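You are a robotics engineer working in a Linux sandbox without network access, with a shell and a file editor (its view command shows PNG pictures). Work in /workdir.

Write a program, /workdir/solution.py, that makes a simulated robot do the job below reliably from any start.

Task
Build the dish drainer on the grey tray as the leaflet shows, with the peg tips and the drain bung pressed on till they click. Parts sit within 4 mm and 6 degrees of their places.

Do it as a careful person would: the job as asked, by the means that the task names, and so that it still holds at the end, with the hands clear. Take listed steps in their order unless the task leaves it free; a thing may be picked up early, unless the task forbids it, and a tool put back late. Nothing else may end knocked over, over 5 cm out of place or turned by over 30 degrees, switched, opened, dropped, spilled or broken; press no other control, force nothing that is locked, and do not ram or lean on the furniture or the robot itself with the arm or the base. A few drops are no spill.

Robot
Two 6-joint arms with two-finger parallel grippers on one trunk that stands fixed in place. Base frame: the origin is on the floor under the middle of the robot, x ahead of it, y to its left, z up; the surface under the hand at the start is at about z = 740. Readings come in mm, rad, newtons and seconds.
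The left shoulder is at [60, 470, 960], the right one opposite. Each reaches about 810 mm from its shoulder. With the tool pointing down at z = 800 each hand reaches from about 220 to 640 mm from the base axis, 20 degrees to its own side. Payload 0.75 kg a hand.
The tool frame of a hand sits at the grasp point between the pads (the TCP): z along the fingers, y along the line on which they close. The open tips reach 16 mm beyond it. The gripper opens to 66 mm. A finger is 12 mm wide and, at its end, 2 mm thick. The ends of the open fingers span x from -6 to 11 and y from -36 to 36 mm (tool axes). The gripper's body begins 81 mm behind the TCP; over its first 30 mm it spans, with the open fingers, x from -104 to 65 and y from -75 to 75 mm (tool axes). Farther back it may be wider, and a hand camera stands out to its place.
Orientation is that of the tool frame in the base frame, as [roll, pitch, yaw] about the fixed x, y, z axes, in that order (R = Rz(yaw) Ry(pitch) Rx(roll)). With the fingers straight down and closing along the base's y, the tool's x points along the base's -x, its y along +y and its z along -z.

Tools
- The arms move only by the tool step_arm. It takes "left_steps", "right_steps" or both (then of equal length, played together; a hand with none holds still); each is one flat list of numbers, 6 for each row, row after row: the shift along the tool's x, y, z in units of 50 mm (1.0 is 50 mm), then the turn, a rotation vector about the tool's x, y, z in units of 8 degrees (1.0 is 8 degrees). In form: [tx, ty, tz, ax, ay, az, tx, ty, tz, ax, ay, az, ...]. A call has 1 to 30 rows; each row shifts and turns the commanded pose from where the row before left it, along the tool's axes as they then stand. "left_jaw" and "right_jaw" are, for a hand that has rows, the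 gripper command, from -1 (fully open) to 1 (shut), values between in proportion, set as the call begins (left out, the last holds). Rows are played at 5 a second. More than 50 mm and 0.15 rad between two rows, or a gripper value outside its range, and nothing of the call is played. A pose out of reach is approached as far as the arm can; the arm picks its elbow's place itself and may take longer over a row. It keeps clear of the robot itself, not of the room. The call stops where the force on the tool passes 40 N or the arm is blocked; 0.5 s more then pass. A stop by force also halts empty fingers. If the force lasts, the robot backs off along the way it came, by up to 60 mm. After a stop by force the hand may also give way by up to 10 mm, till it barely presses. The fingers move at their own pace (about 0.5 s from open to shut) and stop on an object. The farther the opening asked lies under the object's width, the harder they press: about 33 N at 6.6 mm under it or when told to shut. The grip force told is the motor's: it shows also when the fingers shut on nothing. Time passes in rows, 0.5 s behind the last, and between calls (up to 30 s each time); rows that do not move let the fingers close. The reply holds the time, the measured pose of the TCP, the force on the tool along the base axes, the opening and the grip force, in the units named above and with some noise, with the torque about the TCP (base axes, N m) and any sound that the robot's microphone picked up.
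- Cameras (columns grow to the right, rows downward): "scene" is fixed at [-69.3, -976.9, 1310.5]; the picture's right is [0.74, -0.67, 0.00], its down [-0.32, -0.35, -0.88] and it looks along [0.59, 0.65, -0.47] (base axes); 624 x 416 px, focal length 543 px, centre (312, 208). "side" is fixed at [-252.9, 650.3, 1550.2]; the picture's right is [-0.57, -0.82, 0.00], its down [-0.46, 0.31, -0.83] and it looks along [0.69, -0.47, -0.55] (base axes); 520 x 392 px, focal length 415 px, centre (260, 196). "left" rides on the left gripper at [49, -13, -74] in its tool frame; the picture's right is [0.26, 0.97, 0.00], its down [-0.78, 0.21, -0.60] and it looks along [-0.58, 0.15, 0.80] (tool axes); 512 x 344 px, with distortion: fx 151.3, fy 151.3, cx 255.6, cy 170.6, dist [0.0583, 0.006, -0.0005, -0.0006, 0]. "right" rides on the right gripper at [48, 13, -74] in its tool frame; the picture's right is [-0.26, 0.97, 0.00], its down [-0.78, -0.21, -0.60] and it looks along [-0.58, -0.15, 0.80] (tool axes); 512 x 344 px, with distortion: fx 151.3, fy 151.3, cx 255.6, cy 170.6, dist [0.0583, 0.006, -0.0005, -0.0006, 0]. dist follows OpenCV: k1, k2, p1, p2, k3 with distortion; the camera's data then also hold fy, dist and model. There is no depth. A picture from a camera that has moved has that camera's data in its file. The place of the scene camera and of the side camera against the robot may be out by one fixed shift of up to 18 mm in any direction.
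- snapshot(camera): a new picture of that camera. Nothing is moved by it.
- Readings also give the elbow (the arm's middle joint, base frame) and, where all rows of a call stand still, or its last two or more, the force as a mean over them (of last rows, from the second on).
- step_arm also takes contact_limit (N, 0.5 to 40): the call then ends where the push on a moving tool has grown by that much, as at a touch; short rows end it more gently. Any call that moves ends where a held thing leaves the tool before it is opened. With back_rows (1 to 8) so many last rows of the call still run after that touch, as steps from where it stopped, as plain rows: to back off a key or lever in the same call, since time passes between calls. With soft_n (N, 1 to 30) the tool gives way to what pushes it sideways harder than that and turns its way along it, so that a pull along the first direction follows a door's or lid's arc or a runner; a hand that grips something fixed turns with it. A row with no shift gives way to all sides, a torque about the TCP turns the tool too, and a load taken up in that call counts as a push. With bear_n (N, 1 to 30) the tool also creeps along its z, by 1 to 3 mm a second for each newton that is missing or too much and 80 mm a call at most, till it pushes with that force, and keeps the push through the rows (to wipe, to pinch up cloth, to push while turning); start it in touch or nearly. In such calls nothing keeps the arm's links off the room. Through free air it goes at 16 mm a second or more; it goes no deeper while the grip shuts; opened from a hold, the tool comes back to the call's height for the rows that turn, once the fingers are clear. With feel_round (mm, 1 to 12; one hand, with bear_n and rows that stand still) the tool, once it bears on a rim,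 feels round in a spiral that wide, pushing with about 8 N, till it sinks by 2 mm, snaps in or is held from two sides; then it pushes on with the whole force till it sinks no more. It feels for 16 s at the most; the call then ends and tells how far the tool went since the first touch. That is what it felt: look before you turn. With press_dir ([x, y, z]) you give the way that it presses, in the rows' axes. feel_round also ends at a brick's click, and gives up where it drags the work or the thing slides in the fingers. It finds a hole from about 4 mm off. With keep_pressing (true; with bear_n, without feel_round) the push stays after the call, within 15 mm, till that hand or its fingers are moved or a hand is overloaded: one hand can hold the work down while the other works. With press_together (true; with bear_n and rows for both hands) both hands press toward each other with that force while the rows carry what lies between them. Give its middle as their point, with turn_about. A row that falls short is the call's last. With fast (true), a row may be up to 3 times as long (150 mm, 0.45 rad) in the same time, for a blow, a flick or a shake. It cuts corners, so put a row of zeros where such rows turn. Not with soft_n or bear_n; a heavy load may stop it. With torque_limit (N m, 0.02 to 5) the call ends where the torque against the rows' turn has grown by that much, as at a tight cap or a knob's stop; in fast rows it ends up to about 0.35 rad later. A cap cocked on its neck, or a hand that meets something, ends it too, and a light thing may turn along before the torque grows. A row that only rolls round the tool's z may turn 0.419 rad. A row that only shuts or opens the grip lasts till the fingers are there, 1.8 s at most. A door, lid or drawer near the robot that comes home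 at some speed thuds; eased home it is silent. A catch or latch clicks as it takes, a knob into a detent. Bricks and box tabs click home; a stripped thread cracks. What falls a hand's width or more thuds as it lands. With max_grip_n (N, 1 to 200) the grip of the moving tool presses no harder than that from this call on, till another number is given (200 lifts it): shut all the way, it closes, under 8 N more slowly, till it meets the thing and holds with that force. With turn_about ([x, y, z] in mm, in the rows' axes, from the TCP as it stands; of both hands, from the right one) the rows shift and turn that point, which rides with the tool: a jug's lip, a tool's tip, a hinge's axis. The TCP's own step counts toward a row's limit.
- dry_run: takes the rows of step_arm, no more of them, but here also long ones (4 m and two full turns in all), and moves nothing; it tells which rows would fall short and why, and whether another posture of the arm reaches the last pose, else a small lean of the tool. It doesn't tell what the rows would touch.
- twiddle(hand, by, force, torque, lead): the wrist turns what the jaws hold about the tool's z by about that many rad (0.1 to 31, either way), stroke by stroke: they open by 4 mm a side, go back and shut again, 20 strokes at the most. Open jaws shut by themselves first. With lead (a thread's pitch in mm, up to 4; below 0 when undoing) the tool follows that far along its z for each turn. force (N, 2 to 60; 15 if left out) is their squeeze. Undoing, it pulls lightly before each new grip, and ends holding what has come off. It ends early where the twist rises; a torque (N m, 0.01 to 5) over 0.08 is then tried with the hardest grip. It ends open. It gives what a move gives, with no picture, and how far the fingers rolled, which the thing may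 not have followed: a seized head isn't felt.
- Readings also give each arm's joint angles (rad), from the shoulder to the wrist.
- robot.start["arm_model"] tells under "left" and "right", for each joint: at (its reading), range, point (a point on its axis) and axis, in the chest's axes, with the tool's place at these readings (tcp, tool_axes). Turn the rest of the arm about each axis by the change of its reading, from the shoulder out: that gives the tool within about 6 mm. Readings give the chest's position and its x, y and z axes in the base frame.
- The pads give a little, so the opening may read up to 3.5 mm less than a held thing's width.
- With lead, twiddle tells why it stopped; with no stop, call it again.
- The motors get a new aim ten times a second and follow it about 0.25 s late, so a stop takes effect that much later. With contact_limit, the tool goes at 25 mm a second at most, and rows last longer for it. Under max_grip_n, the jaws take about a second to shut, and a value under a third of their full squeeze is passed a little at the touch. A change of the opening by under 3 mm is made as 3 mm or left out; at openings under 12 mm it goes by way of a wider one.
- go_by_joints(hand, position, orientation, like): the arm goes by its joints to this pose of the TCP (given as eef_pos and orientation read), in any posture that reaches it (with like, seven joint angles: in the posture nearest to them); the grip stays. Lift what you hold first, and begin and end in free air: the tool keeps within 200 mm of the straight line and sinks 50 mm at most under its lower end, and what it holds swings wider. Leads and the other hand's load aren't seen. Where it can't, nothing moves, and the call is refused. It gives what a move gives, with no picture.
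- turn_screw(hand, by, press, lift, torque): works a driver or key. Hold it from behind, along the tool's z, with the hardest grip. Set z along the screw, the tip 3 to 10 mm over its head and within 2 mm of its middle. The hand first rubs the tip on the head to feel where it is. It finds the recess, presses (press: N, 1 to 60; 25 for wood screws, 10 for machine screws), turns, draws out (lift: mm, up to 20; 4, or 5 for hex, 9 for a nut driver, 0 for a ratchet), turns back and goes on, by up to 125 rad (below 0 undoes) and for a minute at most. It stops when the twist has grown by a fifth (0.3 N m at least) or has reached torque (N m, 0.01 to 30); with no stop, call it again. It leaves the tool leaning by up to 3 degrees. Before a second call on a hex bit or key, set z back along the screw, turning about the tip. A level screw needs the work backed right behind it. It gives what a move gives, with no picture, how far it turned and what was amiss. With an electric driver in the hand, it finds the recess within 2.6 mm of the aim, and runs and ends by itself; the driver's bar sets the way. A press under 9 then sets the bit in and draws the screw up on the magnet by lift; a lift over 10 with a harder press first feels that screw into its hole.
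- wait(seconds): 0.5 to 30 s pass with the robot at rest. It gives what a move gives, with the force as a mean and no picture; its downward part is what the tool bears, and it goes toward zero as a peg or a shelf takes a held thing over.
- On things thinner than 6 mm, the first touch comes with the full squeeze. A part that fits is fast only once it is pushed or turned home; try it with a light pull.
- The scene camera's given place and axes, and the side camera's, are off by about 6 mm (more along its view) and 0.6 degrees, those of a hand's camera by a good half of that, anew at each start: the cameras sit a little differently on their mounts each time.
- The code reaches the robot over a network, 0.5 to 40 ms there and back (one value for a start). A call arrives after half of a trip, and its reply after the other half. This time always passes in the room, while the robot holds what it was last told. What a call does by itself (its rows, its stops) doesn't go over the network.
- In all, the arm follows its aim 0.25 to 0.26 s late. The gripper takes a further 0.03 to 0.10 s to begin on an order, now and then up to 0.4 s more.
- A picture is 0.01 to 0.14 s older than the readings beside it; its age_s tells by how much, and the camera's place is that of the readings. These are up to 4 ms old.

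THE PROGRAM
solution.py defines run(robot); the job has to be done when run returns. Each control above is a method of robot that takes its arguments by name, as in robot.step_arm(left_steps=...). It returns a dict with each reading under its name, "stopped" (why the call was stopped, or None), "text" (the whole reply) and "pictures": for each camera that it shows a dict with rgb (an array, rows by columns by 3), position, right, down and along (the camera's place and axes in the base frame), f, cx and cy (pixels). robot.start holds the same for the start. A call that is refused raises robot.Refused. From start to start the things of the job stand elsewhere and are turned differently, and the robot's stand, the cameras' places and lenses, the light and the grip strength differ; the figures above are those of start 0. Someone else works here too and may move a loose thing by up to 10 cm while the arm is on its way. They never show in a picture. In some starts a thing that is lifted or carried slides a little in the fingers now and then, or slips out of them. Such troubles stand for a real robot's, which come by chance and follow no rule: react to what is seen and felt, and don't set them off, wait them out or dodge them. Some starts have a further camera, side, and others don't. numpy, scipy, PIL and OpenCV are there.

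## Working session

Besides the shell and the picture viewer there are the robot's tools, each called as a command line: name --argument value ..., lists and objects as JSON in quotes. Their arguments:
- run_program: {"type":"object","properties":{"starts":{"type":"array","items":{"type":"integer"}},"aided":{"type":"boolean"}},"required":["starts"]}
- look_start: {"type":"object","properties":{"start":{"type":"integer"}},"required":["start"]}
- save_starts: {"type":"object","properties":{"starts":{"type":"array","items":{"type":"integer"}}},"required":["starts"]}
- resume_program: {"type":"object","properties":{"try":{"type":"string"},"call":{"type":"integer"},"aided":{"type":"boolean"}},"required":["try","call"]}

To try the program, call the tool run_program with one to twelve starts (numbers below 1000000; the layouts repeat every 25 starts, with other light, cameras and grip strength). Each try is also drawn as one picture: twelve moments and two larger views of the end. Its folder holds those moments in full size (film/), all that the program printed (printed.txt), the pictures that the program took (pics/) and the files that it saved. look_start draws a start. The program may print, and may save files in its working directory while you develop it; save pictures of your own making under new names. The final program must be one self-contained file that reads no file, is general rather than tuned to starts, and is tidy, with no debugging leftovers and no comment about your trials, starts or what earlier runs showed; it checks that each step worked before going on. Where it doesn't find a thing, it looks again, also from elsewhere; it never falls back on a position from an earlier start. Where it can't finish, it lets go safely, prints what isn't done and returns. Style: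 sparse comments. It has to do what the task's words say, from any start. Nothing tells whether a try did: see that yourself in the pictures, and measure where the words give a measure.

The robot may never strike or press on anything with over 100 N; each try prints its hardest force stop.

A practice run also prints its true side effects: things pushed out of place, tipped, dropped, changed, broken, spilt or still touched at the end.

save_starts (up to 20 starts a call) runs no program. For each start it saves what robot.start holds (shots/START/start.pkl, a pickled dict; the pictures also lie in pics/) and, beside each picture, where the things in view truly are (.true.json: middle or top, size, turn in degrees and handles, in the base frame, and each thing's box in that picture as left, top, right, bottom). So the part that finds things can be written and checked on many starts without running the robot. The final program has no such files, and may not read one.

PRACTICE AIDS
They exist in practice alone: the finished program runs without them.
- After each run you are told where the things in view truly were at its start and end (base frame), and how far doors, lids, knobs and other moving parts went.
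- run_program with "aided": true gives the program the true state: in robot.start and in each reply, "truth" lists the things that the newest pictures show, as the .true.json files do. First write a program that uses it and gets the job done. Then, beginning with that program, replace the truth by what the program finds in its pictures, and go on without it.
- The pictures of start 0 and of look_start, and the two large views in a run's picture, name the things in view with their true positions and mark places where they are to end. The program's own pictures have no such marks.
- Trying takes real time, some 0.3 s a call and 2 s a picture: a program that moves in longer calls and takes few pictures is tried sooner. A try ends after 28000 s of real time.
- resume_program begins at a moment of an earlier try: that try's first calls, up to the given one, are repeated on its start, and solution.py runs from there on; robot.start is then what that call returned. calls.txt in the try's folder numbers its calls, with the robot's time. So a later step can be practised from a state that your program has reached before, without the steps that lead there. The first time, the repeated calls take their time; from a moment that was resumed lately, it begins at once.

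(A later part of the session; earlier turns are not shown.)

```bash
cd /workdir && cat dev/src/i_plan.py
```

```text
PLAY = 13.0
BACK = pose(-EZ * 45)
BADLY, NEVER = 25, 1e3
CRUISE_Z = 850
WAYS = [(pose([EZ * up, -EZ * back]), wanted, most) for up, back, wanted, most in (
    (0, 0, 5, NEVER), (0, 20, 7, NEVER), (20, 0, 10, NEVER), (0, 45, 12, NEVER), (60, 0, 18, 4), (50, 45, 18, 4))]


@functools.lru_cache(None)
def hand_solid(opening):
    return Solid(hand_parts(opening))


def blindness(arm, kind, grip):
    """How far out, in mm, the foot of a thing that is held so may still be after a look."""
    marks, mount, pinch = SHAPES[kind].marks, arm.camera.local, EZ * grip.depth
    back = inv(grip.T @ mount)
    seen, pixels, normals, weight, _ = arm.lens.trace(marks, back)
    weight *= ~hidden(0 * EZ, seen, hand_parts(grip.width, inv(mount), 2)[1:] + [placed(kind, back, -0.3)])
    push = arm.lens.pushes(seen, pixels, normals) @ mount[:3, :3].T
    rows = np.hstack([push, cross(carry(mount, seen) - pinch, push)])
    rows -= weight @ rows / (weight.sum() + 3)
    cov = inv(np.diag(1 / np.square([2, 0.5, 2, 0.04, 0.06, 0.04])) + rows.T * weight @ rows / 1.6 ** 2)
    feet = carry(inv(grip.T), marks[marks[:, 2] < 1, :3][::4]) - pinch
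    moves = [grip.T[:2, :3] @ np.hstack([np.eye(3), cross(np.eye(3), foot).T]) for foot in feet]
    return np.sqrt(max(np.trace(move @ cov @ move.T) for move in moves))


def clumsiness(arm, kind, grip):
    """The cost of a grip for fitting a thing: its foot has to be seen, and a push must not turn it in the fingers."""
    if 'rail' in kind:
        return 0
    lever = norm(carry(grip.T, EZ * grip.depth)[:2])
    eye = (grip.T @ arm.camera.local)[:3, 3]
    blind = min(12 * max(blindness(arm, kind, grip) - 1.25, 0) ** 2, 30)
    if kind == 'hoop':  # best seen from high over the near leg and a little aside; from far aside the legs mirror the rail
        blind += 0.22 * max(abs(eye[0]) - 70, 0) + 0.15 * np.clip(150 - eye[2], 0, 70)
        blind += 5 * max(1 - abs(eye[1]) / 26, 0) + min(70 * max(abs(eye[1]) / max(eye[2], 1) - 0.27, 0), 15)
    return blind + (lever / 22) ** 2 + 8 * max(0.8 - unit(eye)[2], 0) * (kind in SNAPPING)


def slippage(arm):
    """The cost of how far the held thing has slid and turned in the fingers."""
    thing, pinch = arm.held, pose(EZ * arm.grip.depth)
    point = inv(thing.local) @ pinch
    shift, turn = offset(arm.grip.T @ pinch, point)
    by_the_top = thing.kind in SNAPPING and point[2, 3] > thing.shape.marks[:, 2].max()
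    return ((norm(shift) / 6) ** 2 + (norm(turn) / 0.15) ** 2) * ('rail' not in thing.kind) + BADLY * by_the_top


@functools.lru_cache(None)
def usual_clumsiness(arm, kind):
    return [clumsiness(arm, kind, grip) for grip in GRIPS[kind]]


def make_grips(kind, depth, spots, rolls, leans, plays=(PLAY,)):
    """Ways to pinch a thing. A spot is a point, the axis round which the hand may roll, the width there and a cost."""
    grips, body = [], Solid([placed(kind, pose())])
    for (point, axis, width, cost), roll, lean, play in itertools.product(spots, rolls, leans, plays):
        T = pose(point, np.multiply(axis, roll * DEG)) @ pose(turn=EY * lean * DEG) @ DOWN @ pose(-EZ * depth)
        opening = min(width + play, OPEN)
        if min(body.gap(hand_solid(opening), T @ pose(-EZ * back)) for back in (0, 15)) > 1.5 and body.gap(hand_solid(width), T) > -1:
            slant = min(abs(lean), 180 - abs(lean))
            cost += (PLAY - play) / 3 + (slant / (45 if kind in SNAPPING else 60)) ** 2 + max(lean, 0) / 60 * (lean < 90) + (kind == 'hoop') * (roll / 35) ** 2
            grips.append(SimpleNamespace(T=T, width=width, opening=opening, cost=cost, depth=depth))
    return grips


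def round_grips(kind, depth, *spots):
    return make_grips(kind, depth, [(EZ * z, EX, width, cost) for z, width, cost in spots], [0], range(-165, 181, 15),
                      (PLAY, PLAY / 2) if kind in SNAPPING else (PLAY,))


def rail_grips(kind, width, height):
    return [grip for depth, cost in ((9, 0), (13, 1), (17.5, 2.5)) for grip in make_grips(
        kind, depth, [((x, 0, height / 2), EX, width, cost + (x / 45) ** 2) for x in (0, -30, 30, -60, 60)],
        (0, 90, 180, 270), range(-45, 46, 15))]


def hoop_grips():
    """The hand may roll round a straight part of the wire; on a bend the pads would twist the hoop into their own plane."""
    bar = [((x, 0, 88), EX, 6, abs(x) / 18) for x in (0, -18, 18, 9)]
    bends = [((41.2 * side, 0, 81.2), unit(EX - EZ * side), 6, 1.5) for side in (1, -1)]
    legs, shins = ([((48 * side, 0, z), EZ, 6, cost) for side in (1, -1)] for z, cost in ((56, 1.5), (25, 3)))
    return [grip for depth, spots, rolls, leans in (
        (7, bar[:3], range(-60, 61, 20), range(-75, 76, 15)), (7, bar[2:], (-50, -40, -30, -20, 20, 30, 40, 50), (-23, -8)),
        (7, bar[::2] + bar[3:], (-50, -30, 30, 50), (-15, 0)), (7, bends, [0], range(-75, 76, 10)),
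        (7, legs, range(-60, 61, 15), (-75, -60, -45, -35, -25, 25, 35, 45, 60, 75)),
        (14.8, bar[:3] + bends + legs + shins, (-90, 90), range(-45, 46, 15)),
        (12, bar[:3], (-110, -70, 70, 110), (-30, 0, 30))) for grip in make_grips('hoop', depth, spots, rolls, leans)]


GRIPS = {'hoop rail': rail_grips('hoop rail', 22, 22), 'peg rail': rail_grips('peg rail', 26, 24), 'hoop': hoop_grips(),
         'peg': round_grips('peg', 9, (102, 12, 0.8), (72, 12, 0.4), (44, 12, 0)) + round_grips('peg', 12, (85, 12, 3), (50, 12, 3)),
         'tip': round_grips('tip', 11, (8, 20, 0), (11, 20, 0.6)), 'bung': round_grips('bung', 11.5, (17.5, 12, 0), (7, 24, 3)),
         'cup': round_grips('cup', 8, (56, 56, 0), (40, 56, 0.3)), 'strainer': round_grips('strainer', 11, (84, 16, 0)),
         'tray': make_grips('tray', 12, [((x, y, 12), EX, 4, abs(x) / 100) for x in range(-130, 131, 52) for y in (-108, 108)], [0], (-25, 0, 25))}
TURNS = {kind: pose(turn=EZ * np.linspace(0, FULL, 24 if kind in ROUND + ('peg',) else 2, endpoint=False)[:, None]) for kind in GRIPS}
MEETINGS = pose(np.array(list(itertools.product((340, 420), (-50, 0, 50), (950, 1010))))[np.arange(900) % 12],
                Rotation.random(900, random_state=1).as_rotvec())
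MAT_SPOTS = np.array([(x, y, 0.0) for x in range(-215, 40, 35) for y in range(-700, 100, 35)])
HOLDER_SPOTS = np.array([(-87, y, 22.0) for y in (-70, 0, 70)])
QUARTERS = about(2, np.arange(4) * np.pi / 2)
STOPS = {kind: [(T, T) for T in QUARTERS[:1 + ('rail' in kind)] @ ways[0][0]] for kind, ways in RESTS.items()}  # as let go, as it then lies
for snapping in SNAPPING:
    STOPS[snapping] += [(T, T) for T in QUARTERS @ RESTS[snapping][-1][0]] + [(T, pose()) for T in QUARTERS @ lying(snapping, EX * 30 * DEG)]
STANDPOINTS = np.array([(bearing, slope, distance, bearing + turn, lean) for bearing, slope, distance, turn, lean in itertools.product(
    range(0, 360, 20), (12, 26, 40), (140, 180, 230, 290), (-25, 0, 25), (25, 45, 65)) if 55 < slope + lean < 95])
SIGHTS = np.array([hand_pose(0 * EZ, 0, 90 - slope, bearing)[:3, 2] * distance for bearing, slope, distance, _, _ in STANDPOINTS])
GAZES = np.array([hand_pose(0 * EZ, yaw, lean, yaw) for _, _, _, yaw, lean in STANDPOINTS])


def nearest_turn(thing, T):
    """The turn about its own axis that leaves a thing as it is and brings pose T nearest to its pose."""
    yaw = np.arctan2(*(inv(T) @ thing.T)[1::-1, 0])
    return pose(turn=EZ * (yaw if len(TURNS[thing.kind]) > 2 else np.pi * np.round(yaw / np.pi)))


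def strain(arm, tools):
    """How awkward tool poses are for an arm; NEVER if it cannot take them."""
    links = arm.links
    q = links.solve(tools)
    reach = norm(tools[..., :3, 3] - tools[..., :3, 2] * links.palm - links.shoulder)
    spare = np.minimum(q - links.low, links.high - q).min(-1)
    cost = (np.maximum(reach - 520, 0) / 60) ** 2 + (np.maximum(0.55 - spare, 0) / 0.35) ** 2 + 0.1 * q[..., 3] ** 2 + 0.04 * q[..., 5] ** 2
    cost += (np.maximum(reach - 585, 0) / 6) ** 2 + (np.maximum(0.22 - spare, 0) / 0.05) ** 2
    return np.where((reach < 597) & (spare > 0.1), cost, NEVER)


def loaded(arm, opening):
    return Solid(hand_parts(opening) + ([placed(arm.held.kind, arm.held.local)] if arm.held else []))


def present_grip(arm):
    return SimpleNamespace(**{**vars(arm.grip), 'T': inv(arm.held.local)})


def crowding(gap, wanted=5, most=NEVER):
    return most if gap < 1.2 else 1.25 * max(1 - gap / wanted, 0) ** 2


def raised(T, height):
    return pose(EZ * height) @ T


class Planner(World):
    """Finds grips, hand-overs and routes that keep clear of everything."""

    def __init__(self, robot):
        super().__init__(robot)
        self.whim, self.worn = 0, collections.Counter()  # added costs, so that a failed plan is not made again

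    def scene(self, arm=None, without=()):
        """All that the arm could touch; with no arm, all but the hands and their loads."""
        loads = [a.held for a in self.arms if arm in (a, None)]
        things = [t for t in self.things if t.margin < 0 and t not in loads and t not in without and not t.lost]
        hands = [part for other in self.arms if arm not in (other, None) for part in other.parts()]
        return Solid(things + hands + [placed('room', self.mat.T), placed('stand', pose())])

    def offers(self, arm, thing, T, rise, grips=None, besides=0):
        """For each grip on the thing at pose T: what it costs the arm, besides other costs, and the tool's best pose."""
        grips, scene = grips or GRIPS[thing.kind], self.scene(without=[thing])
        tools = T @ TURNS[thing.kind] @ np.array([grip.T for grip in grips])[:, None]
        awkward = np.max([strain(arm, t) for t in (tools, tools @ BACK, raised(tools, rise))], 0) + NEVER * (tools[..., 2, 2] > -0.2)
        awkward += np.reshape(besides, (-1, 1))
        costs, best = np.full(len(grips), NEVER), tools[:, 0].copy()
        for i, grip in enumerate(grips):
            for j in np.argsort(awkward[i]):
                tool, cost = tools[i, j], awkward[i, j]
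                if cost >= costs[i]:
                    break
                for way, wanted, most in WAYS:
                    if cost < costs[i]:
                        cost += crowding(scene.gap(hand_solid(grip.opening), way[0] @ tool @ way[1]), wanted, most)
                if cost < costs[i]:
                    costs[i], best[i] = cost, tool
        return costs + [grip.cost + self.worn[arm, id(grip)] for grip in grips] + self.whim * self.random.random(len(grips)), best

    def passes(self, kind, giver, holds, giving, taking):
        """Yields hand-overs, cheapest pairs of grips first: cost, the giver's grip's number, and how the thing is passed."""
        grips, turns, scene = GRIPS[kind], TURNS[kind][::1 + (len(TURNS[kind]) > 2)], self.scene()
        taker = self.other(giver)
        mine, theirs = np.argsort(giving)[:min((giving < NEVER).sum(), 140)], np.argsort(taking)[:min((taking < NEVER).sum(), 60)]
        if not len(mine) or not len(theirs):
            return
        between = inv(np.array([holds[i].T for i in mine]))[:, None, None] @ turns @ np.array([grips[k].T for k in theirs])[:, None]
        costs = giving[mine, None, None] + taking[theirs, None] + 2 * np.maximum(between[..., 2, 2] + 0.3, 0) ** 2
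        costs += NEVER * (between[..., 2, 2] > 0.5)
        for flat in np.argsort(costs, axis=None)[:min((costs < NEVER).sum(), 3000)]:
            at = np.unravel_index(flat, costs.shape)
            i, k = mine[at[0]], theirs[at[1]]
            gap = hand_solid(holds[i].opening).gap(hand_solid(grips[k].opening), between[at])
            if gap < 3:
                continue
            first = MEETINGS @ pose(-between[at][:3, 3] / 2)
            second = first @ between[at]
            awkward = sum(np.maximum(strain(arm, t), strain(arm, t @ BACK)) for arm, t in ((giver, first), (taker, second)))
            awkward += 0.5 * (1 - (first @ inv(holds[i].T))[:, 2, 2])
            for j in np.argsort(awkward)[:min((awkward < NEVER).sum(), 4)]:
                load = Solid(hand_parts(OPEN) + [placed(kind, inv(holds[i].T))])
                if min(scene.gap(load, first[j]), scene.gap(hand_solid(OPEN), second[j])) > 25:
                    passing = SimpleNamespace(taker=taker, grip=grips[k], giving=first[j], taking=second[j])
                    yield costs[at] + awkward[j] + max(14 - gap, 0) ** 2 / 60, i, passing
                    break

    def plan(self, thing, goal, rise):
        """The cheapest way to get the thing to the goal: who takes it how, and a first hand-over or stop if needed."""
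        setting = {arm: self.offers(arm, thing, goal, rise, None, usual_clumsiness(arm, thing.kind))[0] for arm in self.arms}
        holder = next((arm for arm in self.arms if arm.held is thing), None)
        starts = [SimpleNamespace(arm=holder, grips=[present_grip(holder)], costs=np.zeros(1), tools=[holder.T])] if holder else [
            SimpleNamespace(arm=arm, grips=GRIPS[thing.kind], costs=costs, tools=tools)
            for arm in self.arms for costs, tools in [self.offers(arm, thing, thing.T, 30)] if costs.min() < NEVER]
        best = SimpleNamespace(cost=NEVER)
        for enough, ways in ((0, self.straight), (5, self.passed), (9, self.relayed), (20, self.passed_twice), (40, self.cleared)):
            for start in starts if best.cost > enough else ():
                for cost, i, more in ways(thing, start, goal, rise, setting):
                    if cost < best.cost:
                        best = SimpleNamespace(cost=cost, arm=start.arm, grip=start.grips[i], tool=start.tools[i], **more)
        return best if best.cost < NEVER else None

    def straight(self, thing, start, goal, rise, setting):
        arm, onward = start.arm, setting[start.arm]
        if arm.held:
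            worry = clumsiness(arm, thing.kind, arm.grip) + 12 * arm.misses + (slippage(arm) if slippage(arm) < BADLY else NEVER)
            onward = self.offers(arm, thing, goal, rise, start.grips, worry)[0]
        yield (start.costs + onward).min(), np.argmin(start.costs + onward), {}

    def passed(self, thing, start, goal, rise, setting):
        other = self.other(start.arm)
        if thing.kind not in ('tip', 'bung'):
            for cost, i, passing in itertools.islice(self.passes(thing.kind, start.arm, start.grips, start.costs, setting[other]), 20):
                yield cost + 3, i, dict(passing=passing)

    def passed_twice(self, thing, start, goal, rise, setting):
        own = np.array([grip.cost for grip in GRIPS[thing.kind]])
        if thing.kind not in ('tip', 'bung'):
            for cost, i, passing in itertools.islice(self.passes(thing.kind, start.arm, start.grips, start.costs, own), 12):
                for back in itertools.islice(self.passes(thing.kind, passing.taker, [passing.grip], np.zeros(1), setting[start.arm]), 1):
                    yield cost + back[0] + 6, i, dict(passing=passing)

    def spots(self, thing):
        """Places on the mat and on the packing block, and the room that the thing would have round it at each."""
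        low, high = carry(self.mat.T, MAT_SPOTS), carry(self.holder.T, HOLDER_SPOTS)
        others = Solid(self.known([thing]))
        room = np.r_[others.distance(low + EZ * 3), Solid(self.known([thing, self.holder])).distance(high + EZ * 3)]
        spots = np.vstack([low, high])
        return spots, np.minimum(room, 0.7 * others.distance(spots + EZ * 75)) - norm(np.ptp(thing.shape.probes[:, :2], axis=0)) / 2

    def free_stops(self, thing, arms, stops):
        """Yields for each spot, the best for these arms first, those of the stops there that are clear of all else."""
        spots, room = self.spots(thing)
        far = np.max([norm(spots - arm.links.shoulder) for arm in arms], 0).clip(480) - room.clip(max=60) + 150 * (room < 25)
        others, body = Solid(self.known([thing]) + [placed('stand', pose())]), Solid([placed(thing.kind, pose())])
        for j in np.argsort(far):
            bearing = np.arctan2(*(spots[j] - arms[-1].links.shoulder)[1::-1]) if thing.kind in ROUND else 0
            free = [(T, rest) for T, rest in pose(spots[j], EZ * bearing) @ np.array(stops)
                    if room[j] > 25 or (others.gap(body, T) > 15 and self.on_mat(carry(T, body.probes[:, :3])).min() > 0)]
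            if free:
                yield free

    def relayed(self, thing, start, goal, rise, setting):
        """Ways that lay the thing down at a free spot, from where either arm goes on."""
        for taker in [arm for arm in self.arms if setting[arm].min() < NEVER and thing.kind not in ('hoop', 'peg')]:
            for T, rest in sum(itertools.islice(self.free_stops(thing, [start.arm, taker], STOPS[thing.kind]), 3), []):
                costs = self.offers(start.arm, thing, T, 30, start.grips, start.costs)[0]
                if costs.min() < NEVER:
                    onward = self.offers(taker, thing, rest, 30, None, setting[taker])[0]
                    yield costs.min() + onward.min() + 4 + 3 * (T != rest).any(), np.argmin(costs), dict(stop=T, rest=rest)

    def cleared(self, thing, start, goal, rise, setting):
        """Ways that only get the thing out into the open, and as upright as can be."""
        stops = [(T, T) for rest, _ in RESTS[thing.kind] for T in about(2, np.arange(6) * FULL / 6) @ rest]
        for T, _ in sum(itertools.islice(self.free_stops(thing, [start.arm], stops), 2 * (min(map(min, setting.values())) < NEVER)), []):
            costs = self.offers(start.arm, thing, T, 30, start.grips, start.costs)[0]
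            yield costs.min() + 40 - 5 * T[2, 2], np.argmin(costs), dict(stop=T, rest=T)

    def hardship(self, thing, goal, rise):
        """The least that it costs either arm to hold the thing at the goal."""
        return min(self.offers(arm, thing, goal, rise)[0].min() for arm in self.arms)

    def haul(self, thing, seat, rise):
        """A way to slide the tray, within a little of its place, that makes a seat on it much easier to reach, or None."""
        tray, local, load = self.tray, self.tray.local, self.family([self.tray])
        others, best = Solid(self.known(load) + [placed('stand', pose())]), SimpleNamespace(cost=min(self.hardship(thing, seat(), rise), 50) - 2)
        for arm in self.arms if best.cost > 6 else ():
            costs, tools = self.offers(arm, tray, tray.T, 30)
            way = unit((arm.links.shoulder - seat()[:3, 3]) * [1, 1, 0])
            for far, turn in itertools.product((0, 22, 38), range(-20, 21, 10)):
                move = pose(way * far) @ self.tray_place @ pose(turn=EZ * turn * DEG) @ inv(tray.T)
                hauling = costs + strain(arm, move @ tools)
                i = np.argmin(hauling)
                body = Solid(load + hand_parts(OPEN / 2, tools[i]))
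                if hauling[i] < NEVER and min(others.gap(body, blend(pose(), move, share)) for share in (0.5, 1)) > min(others.gap(body, pose()) - 1, 10):
                    tray.local = inv(self.mat.T) @ move @ tray.T
                    cost = self.hardship(thing, seat(), rise) + (hauling[i] + far / 20 + abs(turn) / 8) / 4
                    tray.local = local
                    if cost < best.cost:
                        best = SimpleNamespace(cost=cost, arm=arm, grip=GRIPS['tray'][i], tool=tools[i], move=move)
        return best if hasattr(best, 'arm') else None

    def side_view(self, arm):
        """The pose from which the other hand best sees the foot of what the arm holds move along the arm's own line of sight."""
        viewer, thing, scene = self.other(arm), arm.held, self.scene()
        point, holding = carry(thing.T, EZ * 8), Solid(arm.parts() + [thing])
        across = unit(np.cross(thing.T[:3, 2], point - arm.camera.T[:3, 3]))
        blind = np.cross(across, thing.T[:3, 2])
        tools = pose(point - SIGHTS) @ GAZES @ pose(-viewer.camera.local[:3, 3])
        awkward, hope = 0.4 * strain(viewer, tools), (dot(SIGHTS, SIGHTS) / 150 / (np.abs(SIGHTS @ across) + 1)) ** 2
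        best, view = SimpleNamespace(cost=14, tool=None), copy.copy(viewer.lens)
        for i in np.argsort(awkward + hope)[:300]:
            if awkward[i] + hope[i] < best.cost and min(scene.gap(hand_solid(OPEN), tools[i]), holding.gap(hand_solid(OPEN), tools[i]) - 12) > 22:
                view.camera, view.blockers = SimpleNamespace(T=tools[i] @ viewer.camera.local), arm.parts(4) + hand_parts(OPEN, tools[i], 3)[1:]
                marks = self.visible(view, [thing])[thing]
                seen, pixels, normals, weight, _ = view.trace(marks, inv(view.camera.T) @ thing.T)
                weight *= (marks[:, 2] < 40) * (view.pushes(seen, pixels, normals) @ (blind @ view.camera.T[:3, :3])) ** 2
                shows = weight.sum() if thing.kind in ROUND + ('peg',) else 2 * min(weight @ (marks[:, 0] * side > 0) for side in (1, -1))
                cost = awkward[i] + hope[i] + 3 / (shows + 0.01)
                if cost < best.cost:
                    best = SimpleNamespace(cost=cost, tool=tools[i], i=i, shows=shows)
        self.trace('side', best.cost, *([STANDPOINTS[best.i], best.shows] if best.tool is not None else []))
        return best.tool

    def route(self, arm, goal, opening, care):
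        """Joint angles that lead the hand and its load to the goal's, clear of the scene, or None."""
        body, scene, links = loaded(arm, opening), self.scene(arm), arm.links
        ends = links.tool(np.array([arm.q, goal]))
        room = [min(scene.gap(body, T), 25) for T in ends]

        def lowest(tools):
            return (carry(tools, body.probes[:, :3])[..., 2] - body.probes[:, 3]).min(-1)

        def clear(path):
            tools = links.tool(np.array(path))
            away = norm(tools[:, :3, 3] - ends[:, None, :3, 3])
            aside = norm(tools[:, :2, 3] - ends[:, None, :2, 3])
            high = lowest(tools) > np.minimum((lowest(ends)[:, None] + 0.7 * care * aside - 25).min(0), CRUISE_Z)
            needed = np.minimum((np.array(room)[:, None] + 0.2 * care * (away - 25).clip(0) - 3).min(0), 6 + 16 * care)
            return high.all() and all(scene.gap(body, T) > least for T, least in zip(tools, needed))

        def stops(T, q):
            vias = [(up + back, arm.nearest(raised(T, up) @ pose(-EZ * back)))
                    for up, back in ((50, 0), (40, 50), (100, 0), (90, 70), (160, 30), (140, 120), (230, 100))]
            vias += [(200 + 500 * lift, q - np.eye(6)[1] * lift) for lift in (0.2, 0.45)]
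            return [(0, q)] + [(cost, via) for cost, via in vias if strain(arm, links.tool(via)) < NEVER and clear(arm.swing(q, via, 15))]

        if clear(arm.swing(arm.q, goal, 15)):
            return arm.swing(arm.q, goal)
        pairs = itertools.product(stops(ends[0], arm.q), stops(ends[1], goal))
        for (_, a), (_, b) in sorted(pairs, key=lambda pair: pair[0][0] + pair[1][0])[1:]:
            if clear(arm.swing(a, b, 15)):
                return [q for start, end in ((arm.q, a), (a, b), (b, goal)) if start is not end for q in arm.swing(start, end)]
```

```bash
cd /workdir && sed -n 1,420p dev/src/k_job.py
```

```text
FLOOR = 5.0
FEELERS = np.array([(0, 0), (0, 0)] + [(np.cos(k * FULL / 6), np.sin(k * FULL / 6)) for k in (0, 3, 1, 4, 5, 2)])
DEPTHS, FINE_DEPTHS = np.array([2.5, 5.5, 9, 14, 20, 28, 38, 48, 58]), np.array([-0.5, 1, 2.5, 4.5, 8, 14])
TRIES = 10


class Fitting:
    """Lowers what an arm holds into a seat, which it enters by the given travel."""

    def __init__(self, world, arm, seat, travel, on=()):
        self.world, self.arm, self.thing, self.seat, self.travel, self.clicks = world, arm, arm.held, seat, travel, world.clicks
        self.snaps, self.viewer, self.pegs = self.thing.kind in SNAPPING and travel > 0, None, [t for t in on if t.kind == 'peg']
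        self.wiry = self.thing.kind == 'hoop' and travel > 0  # the lightest touch turns a wire in the fingers
        self.turn = inv(seat()) @ world.offers(arm, self.thing, seat(), travel + 12, [present_grip(arm)])[1][0] @ self.thing.local

    def tool(self, height, aside=(0, 0), lean=(0, 0, 0)):
        """The tool's pose that has the thing's foot so far over its seat."""
        T = pose((*aside, height)) @ self.seat() @ self.turn
        T = spin(lean, T[:3, 3]) @ T @ inv(self.thing.local)
        if strain(self.arm, T) >= NEVER and self.miss()[2] > self.travel:
            raise Setback(f'the {self.thing.kind} is held badly')
        return T

    def miss(self):
        return self.thing.T[:3, 3] - self.seat()[:3, 3]

    def engaged(self):
        """If the thing has got far enough into the seat."""
        return self.miss()[2] < (0.86 * self.travel if self.snaps else np.clip(self.travel - 6, 6, 11))

    def watch(self):
        world = self.world
        self.thing.loosen(CREEP / 4)
        world.watch(self.arm, *[world.tray] * (self.travel > 0), self.thing)
        unseen = self.wiry and world.amiss(self.thing, 0.55)
        self.viewer = self.viewer or unseen and world.call_viewer(self.arm)
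        if self.viewer:
            world.look(self.viewer, world.tray, self.thing)
        if unseen and self.viewer:
            world.look(self.arm, self.thing)
        if unseen and world.amiss(self.thing, 0.55):
            self.arm.setbacks += 1
            raise Setback(f'the {self.thing.kind} does not show where it should')
        for peg in self.pegs:
            if world.amiss(peg, 0.38, 18):
                peg.lost = True
                raise Setback('the peg is not where it was')
        if self.travel and slippage(self.arm) >= BADLY:
            raise Setback(f'the {self.thing.kind} is held badly')

    def jostled(self):
        """Enters in the map that a touch may have shifted the thing and what it touched."""
        self.thing.loosen(TWIST if self.wiry else CREEP)
        self.world.tray.loosen([0.5, 0.5, 0, 0, 0, 0.003])
        for peg in self.pegs:
            peg.loosen([0, 0, 0, 0.015, 0.015, 0])

    def hover(self, aside, lean=(0, 0, 0)):
        """Comes to rest just over the seat's mouth."""
        self.arm.settle(self.tool(self.travel + 5, aside, lean), EZ * 6)
        self.watch()
        for _ in range(4):
            self.arm.settle(self.tool(self.travel + 2.5 + 0.5 * self.wiry + 6 * norm(lean), aside, lean), EZ * 6)
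            if norm(self.miss()[:2] - aside) < (0.45 if self.travel else 3):
                break
        self.world.trace('near', aside, self.miss(), quality([self.thing]))

    def sink(self, depths, aside, lean=(0, 0, 0), slack=2.2):
        """Goes down by steps till the thing stays behind."""
        for height in self.travel - depths:
            before = self.miss()[2]
            if height < before - 0.5:
                self.world.checked(self.arm, self.arm.advance(self.tool(height, aside, lean)))
                self.world.trace('down', height, self.miss(), self.arm.force, self.arm.width)
                stuck = self.wiry or self.miss()[2] > min(self.travel - 1.5, before - 1)
                if stuck and self.miss()[2] > height + (1.5 + 0.13 * (self.travel - height) if self.wiry else slack):
                    break

    def hook(self, number):
        """Dips the edge of a leaning foot into the hole, draws it against the hole's wall and rights it there."""
        arm, travel, scene, hand = self.arm, self.travel, self.world.scene(self.arm), hand_solid(self.arm.grip.opening)
        ways = about(2, np.arange(8) * FULL / 8)[:, :3, 0]
        tools = [spin(np.cross(EZ, way) * 10 * DEG, self.seat()[:3, 3] + EZ * travel) @ self.tool(travel) for way in ways]
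        costs = np.array([strain(arm, T) + crowding(scene.gap(hand, T) - 4) for T in tools])
        way = ways[np.argmin(costs + min(number, 2) * self.world.random.random(8))]
        lean, short = np.cross(EZ, way) * 10 * DEG, -2.3 * way[:2]
        self.world.glide(arm, self.tool(travel + 11, short, lean))
        self.hover(short, lean)
        self.sink(np.array([0.5, 2, 3.5]), short, lean, 1.2)
        touch, mouth, shares = self.miss()[2], self.thing.T[:3, 3], np.r_[np.linspace(0, 1, 8), 1]
        for poses, drags in (([self.tool(touch - 1.5 * s, short * (1 - s), lean) for s in shares], shares),
                             ([self.tool(touch - 1.5 - 4 * s, (0, 0), lean * (1 - s)) for s in shares], 1 - shares ** 2)):
            self.world.checked(arm, arm.bear_along(poses, np.outer(drags[1:], 2.4 * way) - 1.5 * EZ, mouth))
        arm.turning = np.sign(arm.links.solve(self.tool(travel - 8)) - arm.links.solve(self.tool(travel - 4)))

    def lower(self):
        """Tries gently, and a little aside each time, till the thing is in."""
        world, travel = self.world, self.travel
        world.come_over(self.arm, self.tool(travel + 12))
        world.travel(self.arm, self.tool(travel + 12))
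        self.thing.loosen(CREEP)
        if self.snaps:
            self.viewer = world.call_viewer(self.arm)
        self.watch()
        if self.snaps:
            self.arm.anchor(self.tool(travel + 8))
            world.jaws(self.arm, 0)
            self.thing.loosen([0.5, 0.2, 1, 0.01, 0.02, 0.01])
        bearing = np.arctan2(*(self.arm.camera.T - self.thing.T)[1::-1, 3]) + 0.5 * self.arm.misses
        asides = (1.6 + 1.1 * (self.arm.misses % 2)) * FEELERS[:None if travel else 2] @ about(2, bearing)[:2, :2].T
        self.arm.misses += 1
        for number, aside in enumerate(asides):
            if number == 2 and not self.viewer:
                world.glide(self.arm, self.tool(travel + 12), 5)
                self.viewer = world.call_viewer(self.arm)
                self.thing.loosen(np.divide(SLIDE, 3) * bool(self.viewer))
                self.watch()
            if self.thing.kind == 'peg':
                self.hook(number)
                aside = (0, 0)
            else:
                self.hover(aside)
            self.sink(np.r_[FINE_DEPTHS if self.wiry else DEPTHS[DEPTHS < travel - 2], travel + 0.5], aside)
            self.jostled()
            if self.engaged() and (self.press() if self.snaps else not travel or self.stands()):
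                return
            if self.miss()[2] < travel - 4:
                world.glide(self.arm, self.tool(travel + 6), 5)
        raise Setback(f'the {self.thing.kind} did not go in')

    def stands(self):
        """Looks if the thing is really in, and has not given way in the fingers instead."""
        world, thing, before = self.world, self.thing, quality([self.thing])
        world.look(self.arm, world.tray, thing)
        shift, turn = offset(self.seat() @ nearest_turn(thing, self.seat()) @ pose(thing.shape.middle), thing.T @ pose(thing.shape.middle))
        world.trace('seated', thing.kind, self.miss(), before, quality([thing]), shift, turn / DEG)
        return not world.amiss(thing, max(0.55 * before, 0.55 * self.wiry)) and self.engaged() and norm(shift[:2]) < 3.5 and norm(turn) < 6 * DEG

    def press(self):
        """Presses straight down, harder and harder, unless the thing only stands on the rim; tells if it clicked."""
        world, arm, T, drift = self.world, self.arm, self.tool(0), np.zeros(3)
        for force in range(6, 31, 4):
            reply = arm.advance(pose(-drift) @ raised(T, arm.T[2, 3] - T[2, 3] - 1), arm.push_for(-EZ * force, self.thing.T[:3, 3]))
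            drift += (arm.T - T)[:3, 3] * [0.6, 0.6, 0]
            world.trace('push', force, arm.T[:3, 3] - T[:3, 3], arm.force, arm.width, reply['text'])
            if world.clicks > self.clicks or not -4 < self.miss()[2] < 7.5:
                break
        arm.anchor(raised(T, self.miss()[2]))
        self.jostled()
        if world.clicks == self.clicks and force > 6:
            world.glide(arm, self.tool(self.travel + 12), 5)
            self.thing.loosen(SLIDE)
            raise Setback(f'the {self.thing.kind} did not click')
        return world.clicks > self.clicks


class Builder(Mover):
    """The steps of the leaflet."""

    def trace(self, *words):
        pass

    def list_steps(self):
        """Each step has a kind of part, its seat on the tray, how far it goes in, and the steps that it rests on."""
        def steps(kind, seats, travel, on=()):
            seats = sorted(seats, key=lambda T: -norm(carry(self.tray.T, T[:3, 3]) - self.right.links.shoulder))
            return [SimpleNamespace(kind=kind, seat=T, travel=travel, on=list(on), part=None, tries=0) for T in seats]

        rails = steps('hoop rail', [pose((D.hx, y, FLOOR)) for y in (D.hy0, D.hy1)], 17)
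        peg_rail = steps('peg rail', [pose((0, D.py, FLOOR))], 17)
        hoops = steps('hoop', [pose((D.hx + x, -28, FLOOR), EZ * np.pi / 2) for x in range(-85, 86, 34)], 22, rails)
        pegs = steps('peg', [pose((x, D.py, FLOOR)) for x in (-85, 0, 85)], 24, peg_rail)
        tips = [steps('tip', [raised(peg.seat, 106.5)], 11.5, [peg])[0] for peg in pegs]
        bung = steps('bung', [pose((D.boss_x, D.boss_y, FLOOR))], 8.3)
        cup = steps('cup', [pose((D.ring_x, D.ring_y, FLOOR))], 13)
        return rails + peg_rail + hoops + pegs + tips + bung + cup + steps('strainer', [raised(cup[0].seat, 4)], 68, cup)

    def seat(self, step):
        """Where a step's part has to go, by where the parts under it really sit."""
        T = self.tray.T @ step.seat
        moves = [under.part.T @ inv(self.tray.T @ under.seat @ nearest_turn(under.part, self.tray.T @ under.seat)) for under in step.on]
        if step.kind == 'hoop':
            feet = [carry(move, carry(self.tray.T, np.array([step.seat[0, 3], under.seat[1, 3], 25])))
                    for move, under in zip(moves, step.on)]
            across = unit((feet[0] - feet[1]) * [1, 1, 0])
            return from_axes(np.r_[np.mean(feet, 0)[:2], T[2, 3]], across * np.sign(across @ T[:3, 0]),
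                             np.cross(EZ, across) * np.sign(across @ T[:3, 0]), EZ)
        mouth = T[:3, 3] + EZ * step.travel
        return pose(carry(moves[0], mouth) - mouth) @ T if moves else T

    def sits(self, step, part):
        """If the part is in its place."""
        T = self.seat(step) @ nearest_turn(part, self.seat(step))
        shift = middle(part) - carry(T, part.shape.middle)
        axes = [2] if len(TURNS[part.kind]) > 2 else [0, 2]
        return norm(shift) < 4 and all(part.T[:3, i] @ T[:3, i] > np.cos(6 * DEG) for i in axes)

    def pin(self, step, part):
        """Enters in the map that the part is in the step's seat, with the play that it has there."""
        T, parent = self.seat(step), step.on[0].part if len(step.on) == 1 else self.tray
        local = inv(parent.T) @ T @ nearest_turn(part, T)
        tilt = 0.002 if 'rail' in part.kind else 0.025 if part.kind in ('hoop', 'peg') else 0.012
        part.attach(parent, local, [0.3, 0.3, 0.8 if part.kind in SNAPPING else 0.2, tilt, tilt, 0.003], local[:3, 3])

    def watch(self, arm, *unsure):
        """Looks, and gives up the attempt if something is not where the map has it."""
        self.look(arm, *unsure)
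        for thing in unsure:
            thing.lost = thing.parent not in self.arms and self.amiss(thing, 0.55)
        for thing in self.sought() + [t for t in unsure if t.lost]:
            raise Setback(f'the {thing.kind} is not where it was')

    def sought(self):
        """The lost things, the biggest first; low ones wait till the hands are empty, since a load blocks the view."""
        lost = [t for t in self.things if t.lost and t not in self.missing]
        busy = any(arm.held for arm in self.arms)
        return sorted((t for t in lost if not (busy and t.kind in SNAPPING)), key=lambda t: -t.shape.size)

    def come_over(self, arm, T, opening=None):
        """Stops well above a pose, to see that the way down is free."""
        self.make_room(arm, T[:3, 3])
        if norm(arm.T[:3, 3] - T[:3, 3]) > 70:
            above = arm.links.tool(arm.nearest(raised(T, 55)))
            if strain(arm, above) < NEVER and self.scene(arm).gap(loaded(arm, opening or arm.width), above) > 8:
                self.travel(arm, above, opening)
                self.watch(arm, *filter(None, [arm.held]))

    def close_on(self, arm, thing, grip, relative):
        """Brings the open hand from close by to its pose relative to the thing, and shuts it."""
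        for _ in range(2):
            self.watch(arm, thing)
            shift, _ = offset(arm.T, thing.T @ relative @ BACK)
            if norm(shift) < 4:
                break
            self.glide(arm, thing.T @ relative @ BACK)
        self.glide(arm, thing.T @ relative @ pose(-EZ * 12))
        self.look(arm, thing)
        arm.settle(thing.T @ relative, -arm.T[:3, 2] * 10)
        if norm(offset(arm.T, thing.T @ relative)[0]) > 1.5:
            arm.settle(thing.T @ relative, -arm.T[:3, 2] * 6)
        arm.anchor(thing.T @ relative)
        self.jaws(arm, 0, SQUEEZE.get(thing.kind, 200))
        if not 0.4 * grip.width < arm.width < grip.width + 4:
            self.jaws(arm, grip.opening)
            thing.lost, thing.level = thing.parent not in self.arms, 1
            raise Setback(f'the grip missed the {thing.kind}')

    def grasp(self, thing, plan):
        arm, relative = plan.arm, inv(thing.T) @ plan.tool
        self.worn[arm, id(plan.grip)] += 1
        self.come_over(arm, thing.T @ relative @ BACK, plan.grip.opening)
        self.travel(arm, thing.T @ relative @ BACK, plan.grip.opening)
        thing.loosen([1, 1, 0.5, 0.005, 0.005, 0.01])
        self.close_on(arm, thing, plan.grip, relative)

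    def slide_tray(self, plan):
        arm, tray = plan.arm, self.tray
        self.grasp(tray, plan)
        T = arm.T
        arm.follow(arm.line(T, plan.move @ T, 4), rest=3)
        self.jaws(arm, plan.grip.opening)
        shift, turn = offset(T, arm.T)
        tray.local = inv(self.mat.T) @ pose(shift * [1, 1, 0]) @ spin(turn * EZ, T[:3, 3]) @ tray.T
        tray.loosen([3, 3, 0, 0, 0, 0.04])
        self.glide(arm, arm.T @ BACK)
        self.watch(arm, tray)

    def fetch(self, thing, plan):
        arm = plan.arm
        self.grasp(thing, plan)
        T, under = arm.T, self.family([self.tray]) if self.over_tray(middle(thing)) else [self.holder] * (thing.parent is self.holder)
        self.take_up(arm, thing, plan.grip)
        self.glide(arm, raised(T, 32), 8)
        self.look(arm, thing)
        if any(t.lost for t in under):
            self.glide(arm, T, 5)
            self.release(arm)
            raise Setback(f'the {thing.kind} is caught')

    def hand_over(self, thing, plan):
        giver, taker, passing = plan.arm, plan.passing.taker, plan.passing
        relative = nearest_turn(thing, giver.T @ inv(plan.grip.T)).T @ plan.grip.T @ inv(passing.giving) @ passing.taking
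        self.worn[taker, id(passing.grip)] += 1.5
        self.make_room(giver, passing.giving[:3, 3])
        self.travel(giver, passing.giving)
        thing.loosen(CREEP)
        self.look(giver, thing)
        if self.whim and thing.kind == 'hoop' and self.call_viewer(giver):
            self.look(taker, thing)
        self.travel(taker, thing.T @ relative @ BACK, passing.grip.opening)
        giver.anchor()
        self.close_on(taker, thing, passing.grip, relative)
        self.jaws(giver, plan.grip.opening)
        giver.held = None
        self.take_up(taker, thing, passing.grip)
        self.glide(giver, giver.T @ BACK)
        self.look(taker, thing)
        self.park(giver)

    def release(self, arm):
        self.jaws(arm, arm.grip.opening)
        self.let_go(arm)

    def lay_down(self, arm, T, rest):
        """Lets go of what the hand holds at a pose, from which it comes to rest in another."""
        thing = arm.held
        Fitting(self, arm, lambda: T, 0).lower()
        self.release(arm)
        thing.local = inv(self.mat.T) @ rest @ inv(T) @ thing.T
        self.glide(arm, arm.T @ BACK)
        self.watch(arm, thing)

    def unload(self, arm):
        """Lays what the hand holds on a free spot of the mat, turned as it is."""
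        thing, body = arm.held, loaded(arm, arm.grip.opening)
        spots, room = self.spots(thing)
        self.back_off(arm)
        for spot in spots[np.argsort(norm(spots - middle(thing)) - 10 * room.clip(max=30))[:40]]:
            T = pose(spot - middle(thing)) @ arm.T
            T = raised(T, spot[2] + 3 - (carry(T, body.probes[:, :3])[:, 2] - body.probes[:, 3]).min())
            if max(strain(arm, T), strain(arm, raised(T, 40))) < NEVER and self.scene(arm).gap(body, T) > 2:
                self.make_room(arm, spot)
                self.travel(arm, raised(T, 40))
                self.glide(arm, T, 6)
                self.release(arm)
                thing.lost = True
                return self.glide(arm, raised(arm.T, 40))
        raise Setback(f'no room to lay the {thing.kind} down')

    def fit_in(self, arm, thing, step):
        fitting = Fitting(self, arm, lambda: self.seat(step), step.travel, [under.part for under in step.on])
        fitting.lower()
        if fitting.snaps:
            self.clicked.add(thing)
        short = fitting.miss()[2] > 3.5
        self.release(arm)
        self.pin(step, thing)
        self.tray.loosen([0.5, 0.5, 0, 0, 0, 0.003])
        self.glide(arm, arm.T @ BACK)
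        self.look(arm, self.tray)
        self.trace('released', step.kind, thing.T[:3, 3] - self.seat(step)[:3, 3], quality([thing]), thing.shown, thing in self.clicked)
        if not fitting.snaps and (short or self.amiss(thing, 0.55) or not self.sits(step, thing)):
            self.recheck(step, thing)

    def recheck(self, step, part):
        """Looks from two more sides if a part is in its seat; if not, it is lost."""
        part.lost = True
        views = self.views_of(middle(part), 45 + 0.45 * part.shape.size, 2, self.tray)
        self.pin(step, part)
        results = []
        for view in views:
            self.refit(view, part, [1, 1, 1, 0.04, 0.04, 0.01])
            results.append(copy.copy(part))
        part.lost = quality(results) < 0.5 or not self.sits(step, part)
        self.trace('rechecked', step.kind, part.T[:3, 3] - self.seat(step)[:3, 3], quality(results), len(views))

    def free(self, kind):
        return [t for t in self.parts(kind) if not t.lost and all(t is not step.part for step in self.steps)]

    def attempt(self, step):
        """Gets a part to the step's seat, by as many stages as it takes."""
        for arm in self.arms:
            if arm.held and (arm.held.kind != step.kind or arm.setbacks > 2):
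                self.unload(arm)
        free = [arm.held for arm in self.arms if arm.held] or sorted(self.free(step.kind), key=lambda t: (
            not self.sits(step, t), self.failures[t] > 3, t.parent is self.holder, self.failures[t], t.T[1, 3]))
        haul = free and free[0].parent not in self.arms and self.haul(free[0], lambda: self.seat(step), step.travel + 12)
        if haul:
            self.trace('plan', 'tray', haul)
            self.slide_tray(haul)
        for _ in range(6):
            thing, plan = next(((t, plan) for t in free for plan in [self.plan(t, self.seat(step), step.travel + 12)] if plan), (None, None))
            if plan is None:
                self.missing -= set(self.parts(step.kind))
                for t in free:
                    if t.parent in self.arms:
                        self.unload(t.parent)
                    t.lost = True
                raise Setback(f'no {step.kind} can be brought there')
            free = [thing]
            self.failures[thing] += 1
            self.trace('plan', step.kind, plan)
            if plan.arm.held is not thing:
                self.fetch(thing, plan)
            if hasattr(plan, 'passing'):
                self.hand_over(thing, plan)
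            elif hasattr(plan, 'stop'):
                self.lay_down(plan.arm, plan.stop, plan.rest)
            else:
                return self.fit_in(plan.arm, thing, step)

    def recover(self):
        """Finds what was lost. Less is asked of a thing that shows poorly in this light."""
        for thing in self.sought():
            before = middle(thing)
            if not self.locate(thing):
                self.missing.add(thing)
            if thing.lost or norm(middle(thing) - before) < 3:
                thing.level = max(0.85 * thing.level, 0.6)

    def review(self):
        """Notes which steps are done, and returns those that are not."""
        for step in self.steps:
            if step.part and (step.part.lost or step.part.parent in [self.mat, *self.arms]):
                step.part = None
            for part in self.free(step.kind) if not step.part and all(under.part for under in step.on) else ():
                if part.parent not in self.arms and self.sits(step, part) and (part in self.clicked or step.kind not in SNAPPING):
                    step.part = part
                    if part.parent is self.mat:
                        self.pin(step, part)
        return [step for step in self.steps if not step.part]

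    def inspect(self):
        """Looks the drainer over once more; a part that does not show in its place is sought."""
        results = {step.part: [] for step in self.steps}

        def look():
            self.look(self.right, self.tray)
            for part in results:
                results[part].append(copy.copy(part))
```

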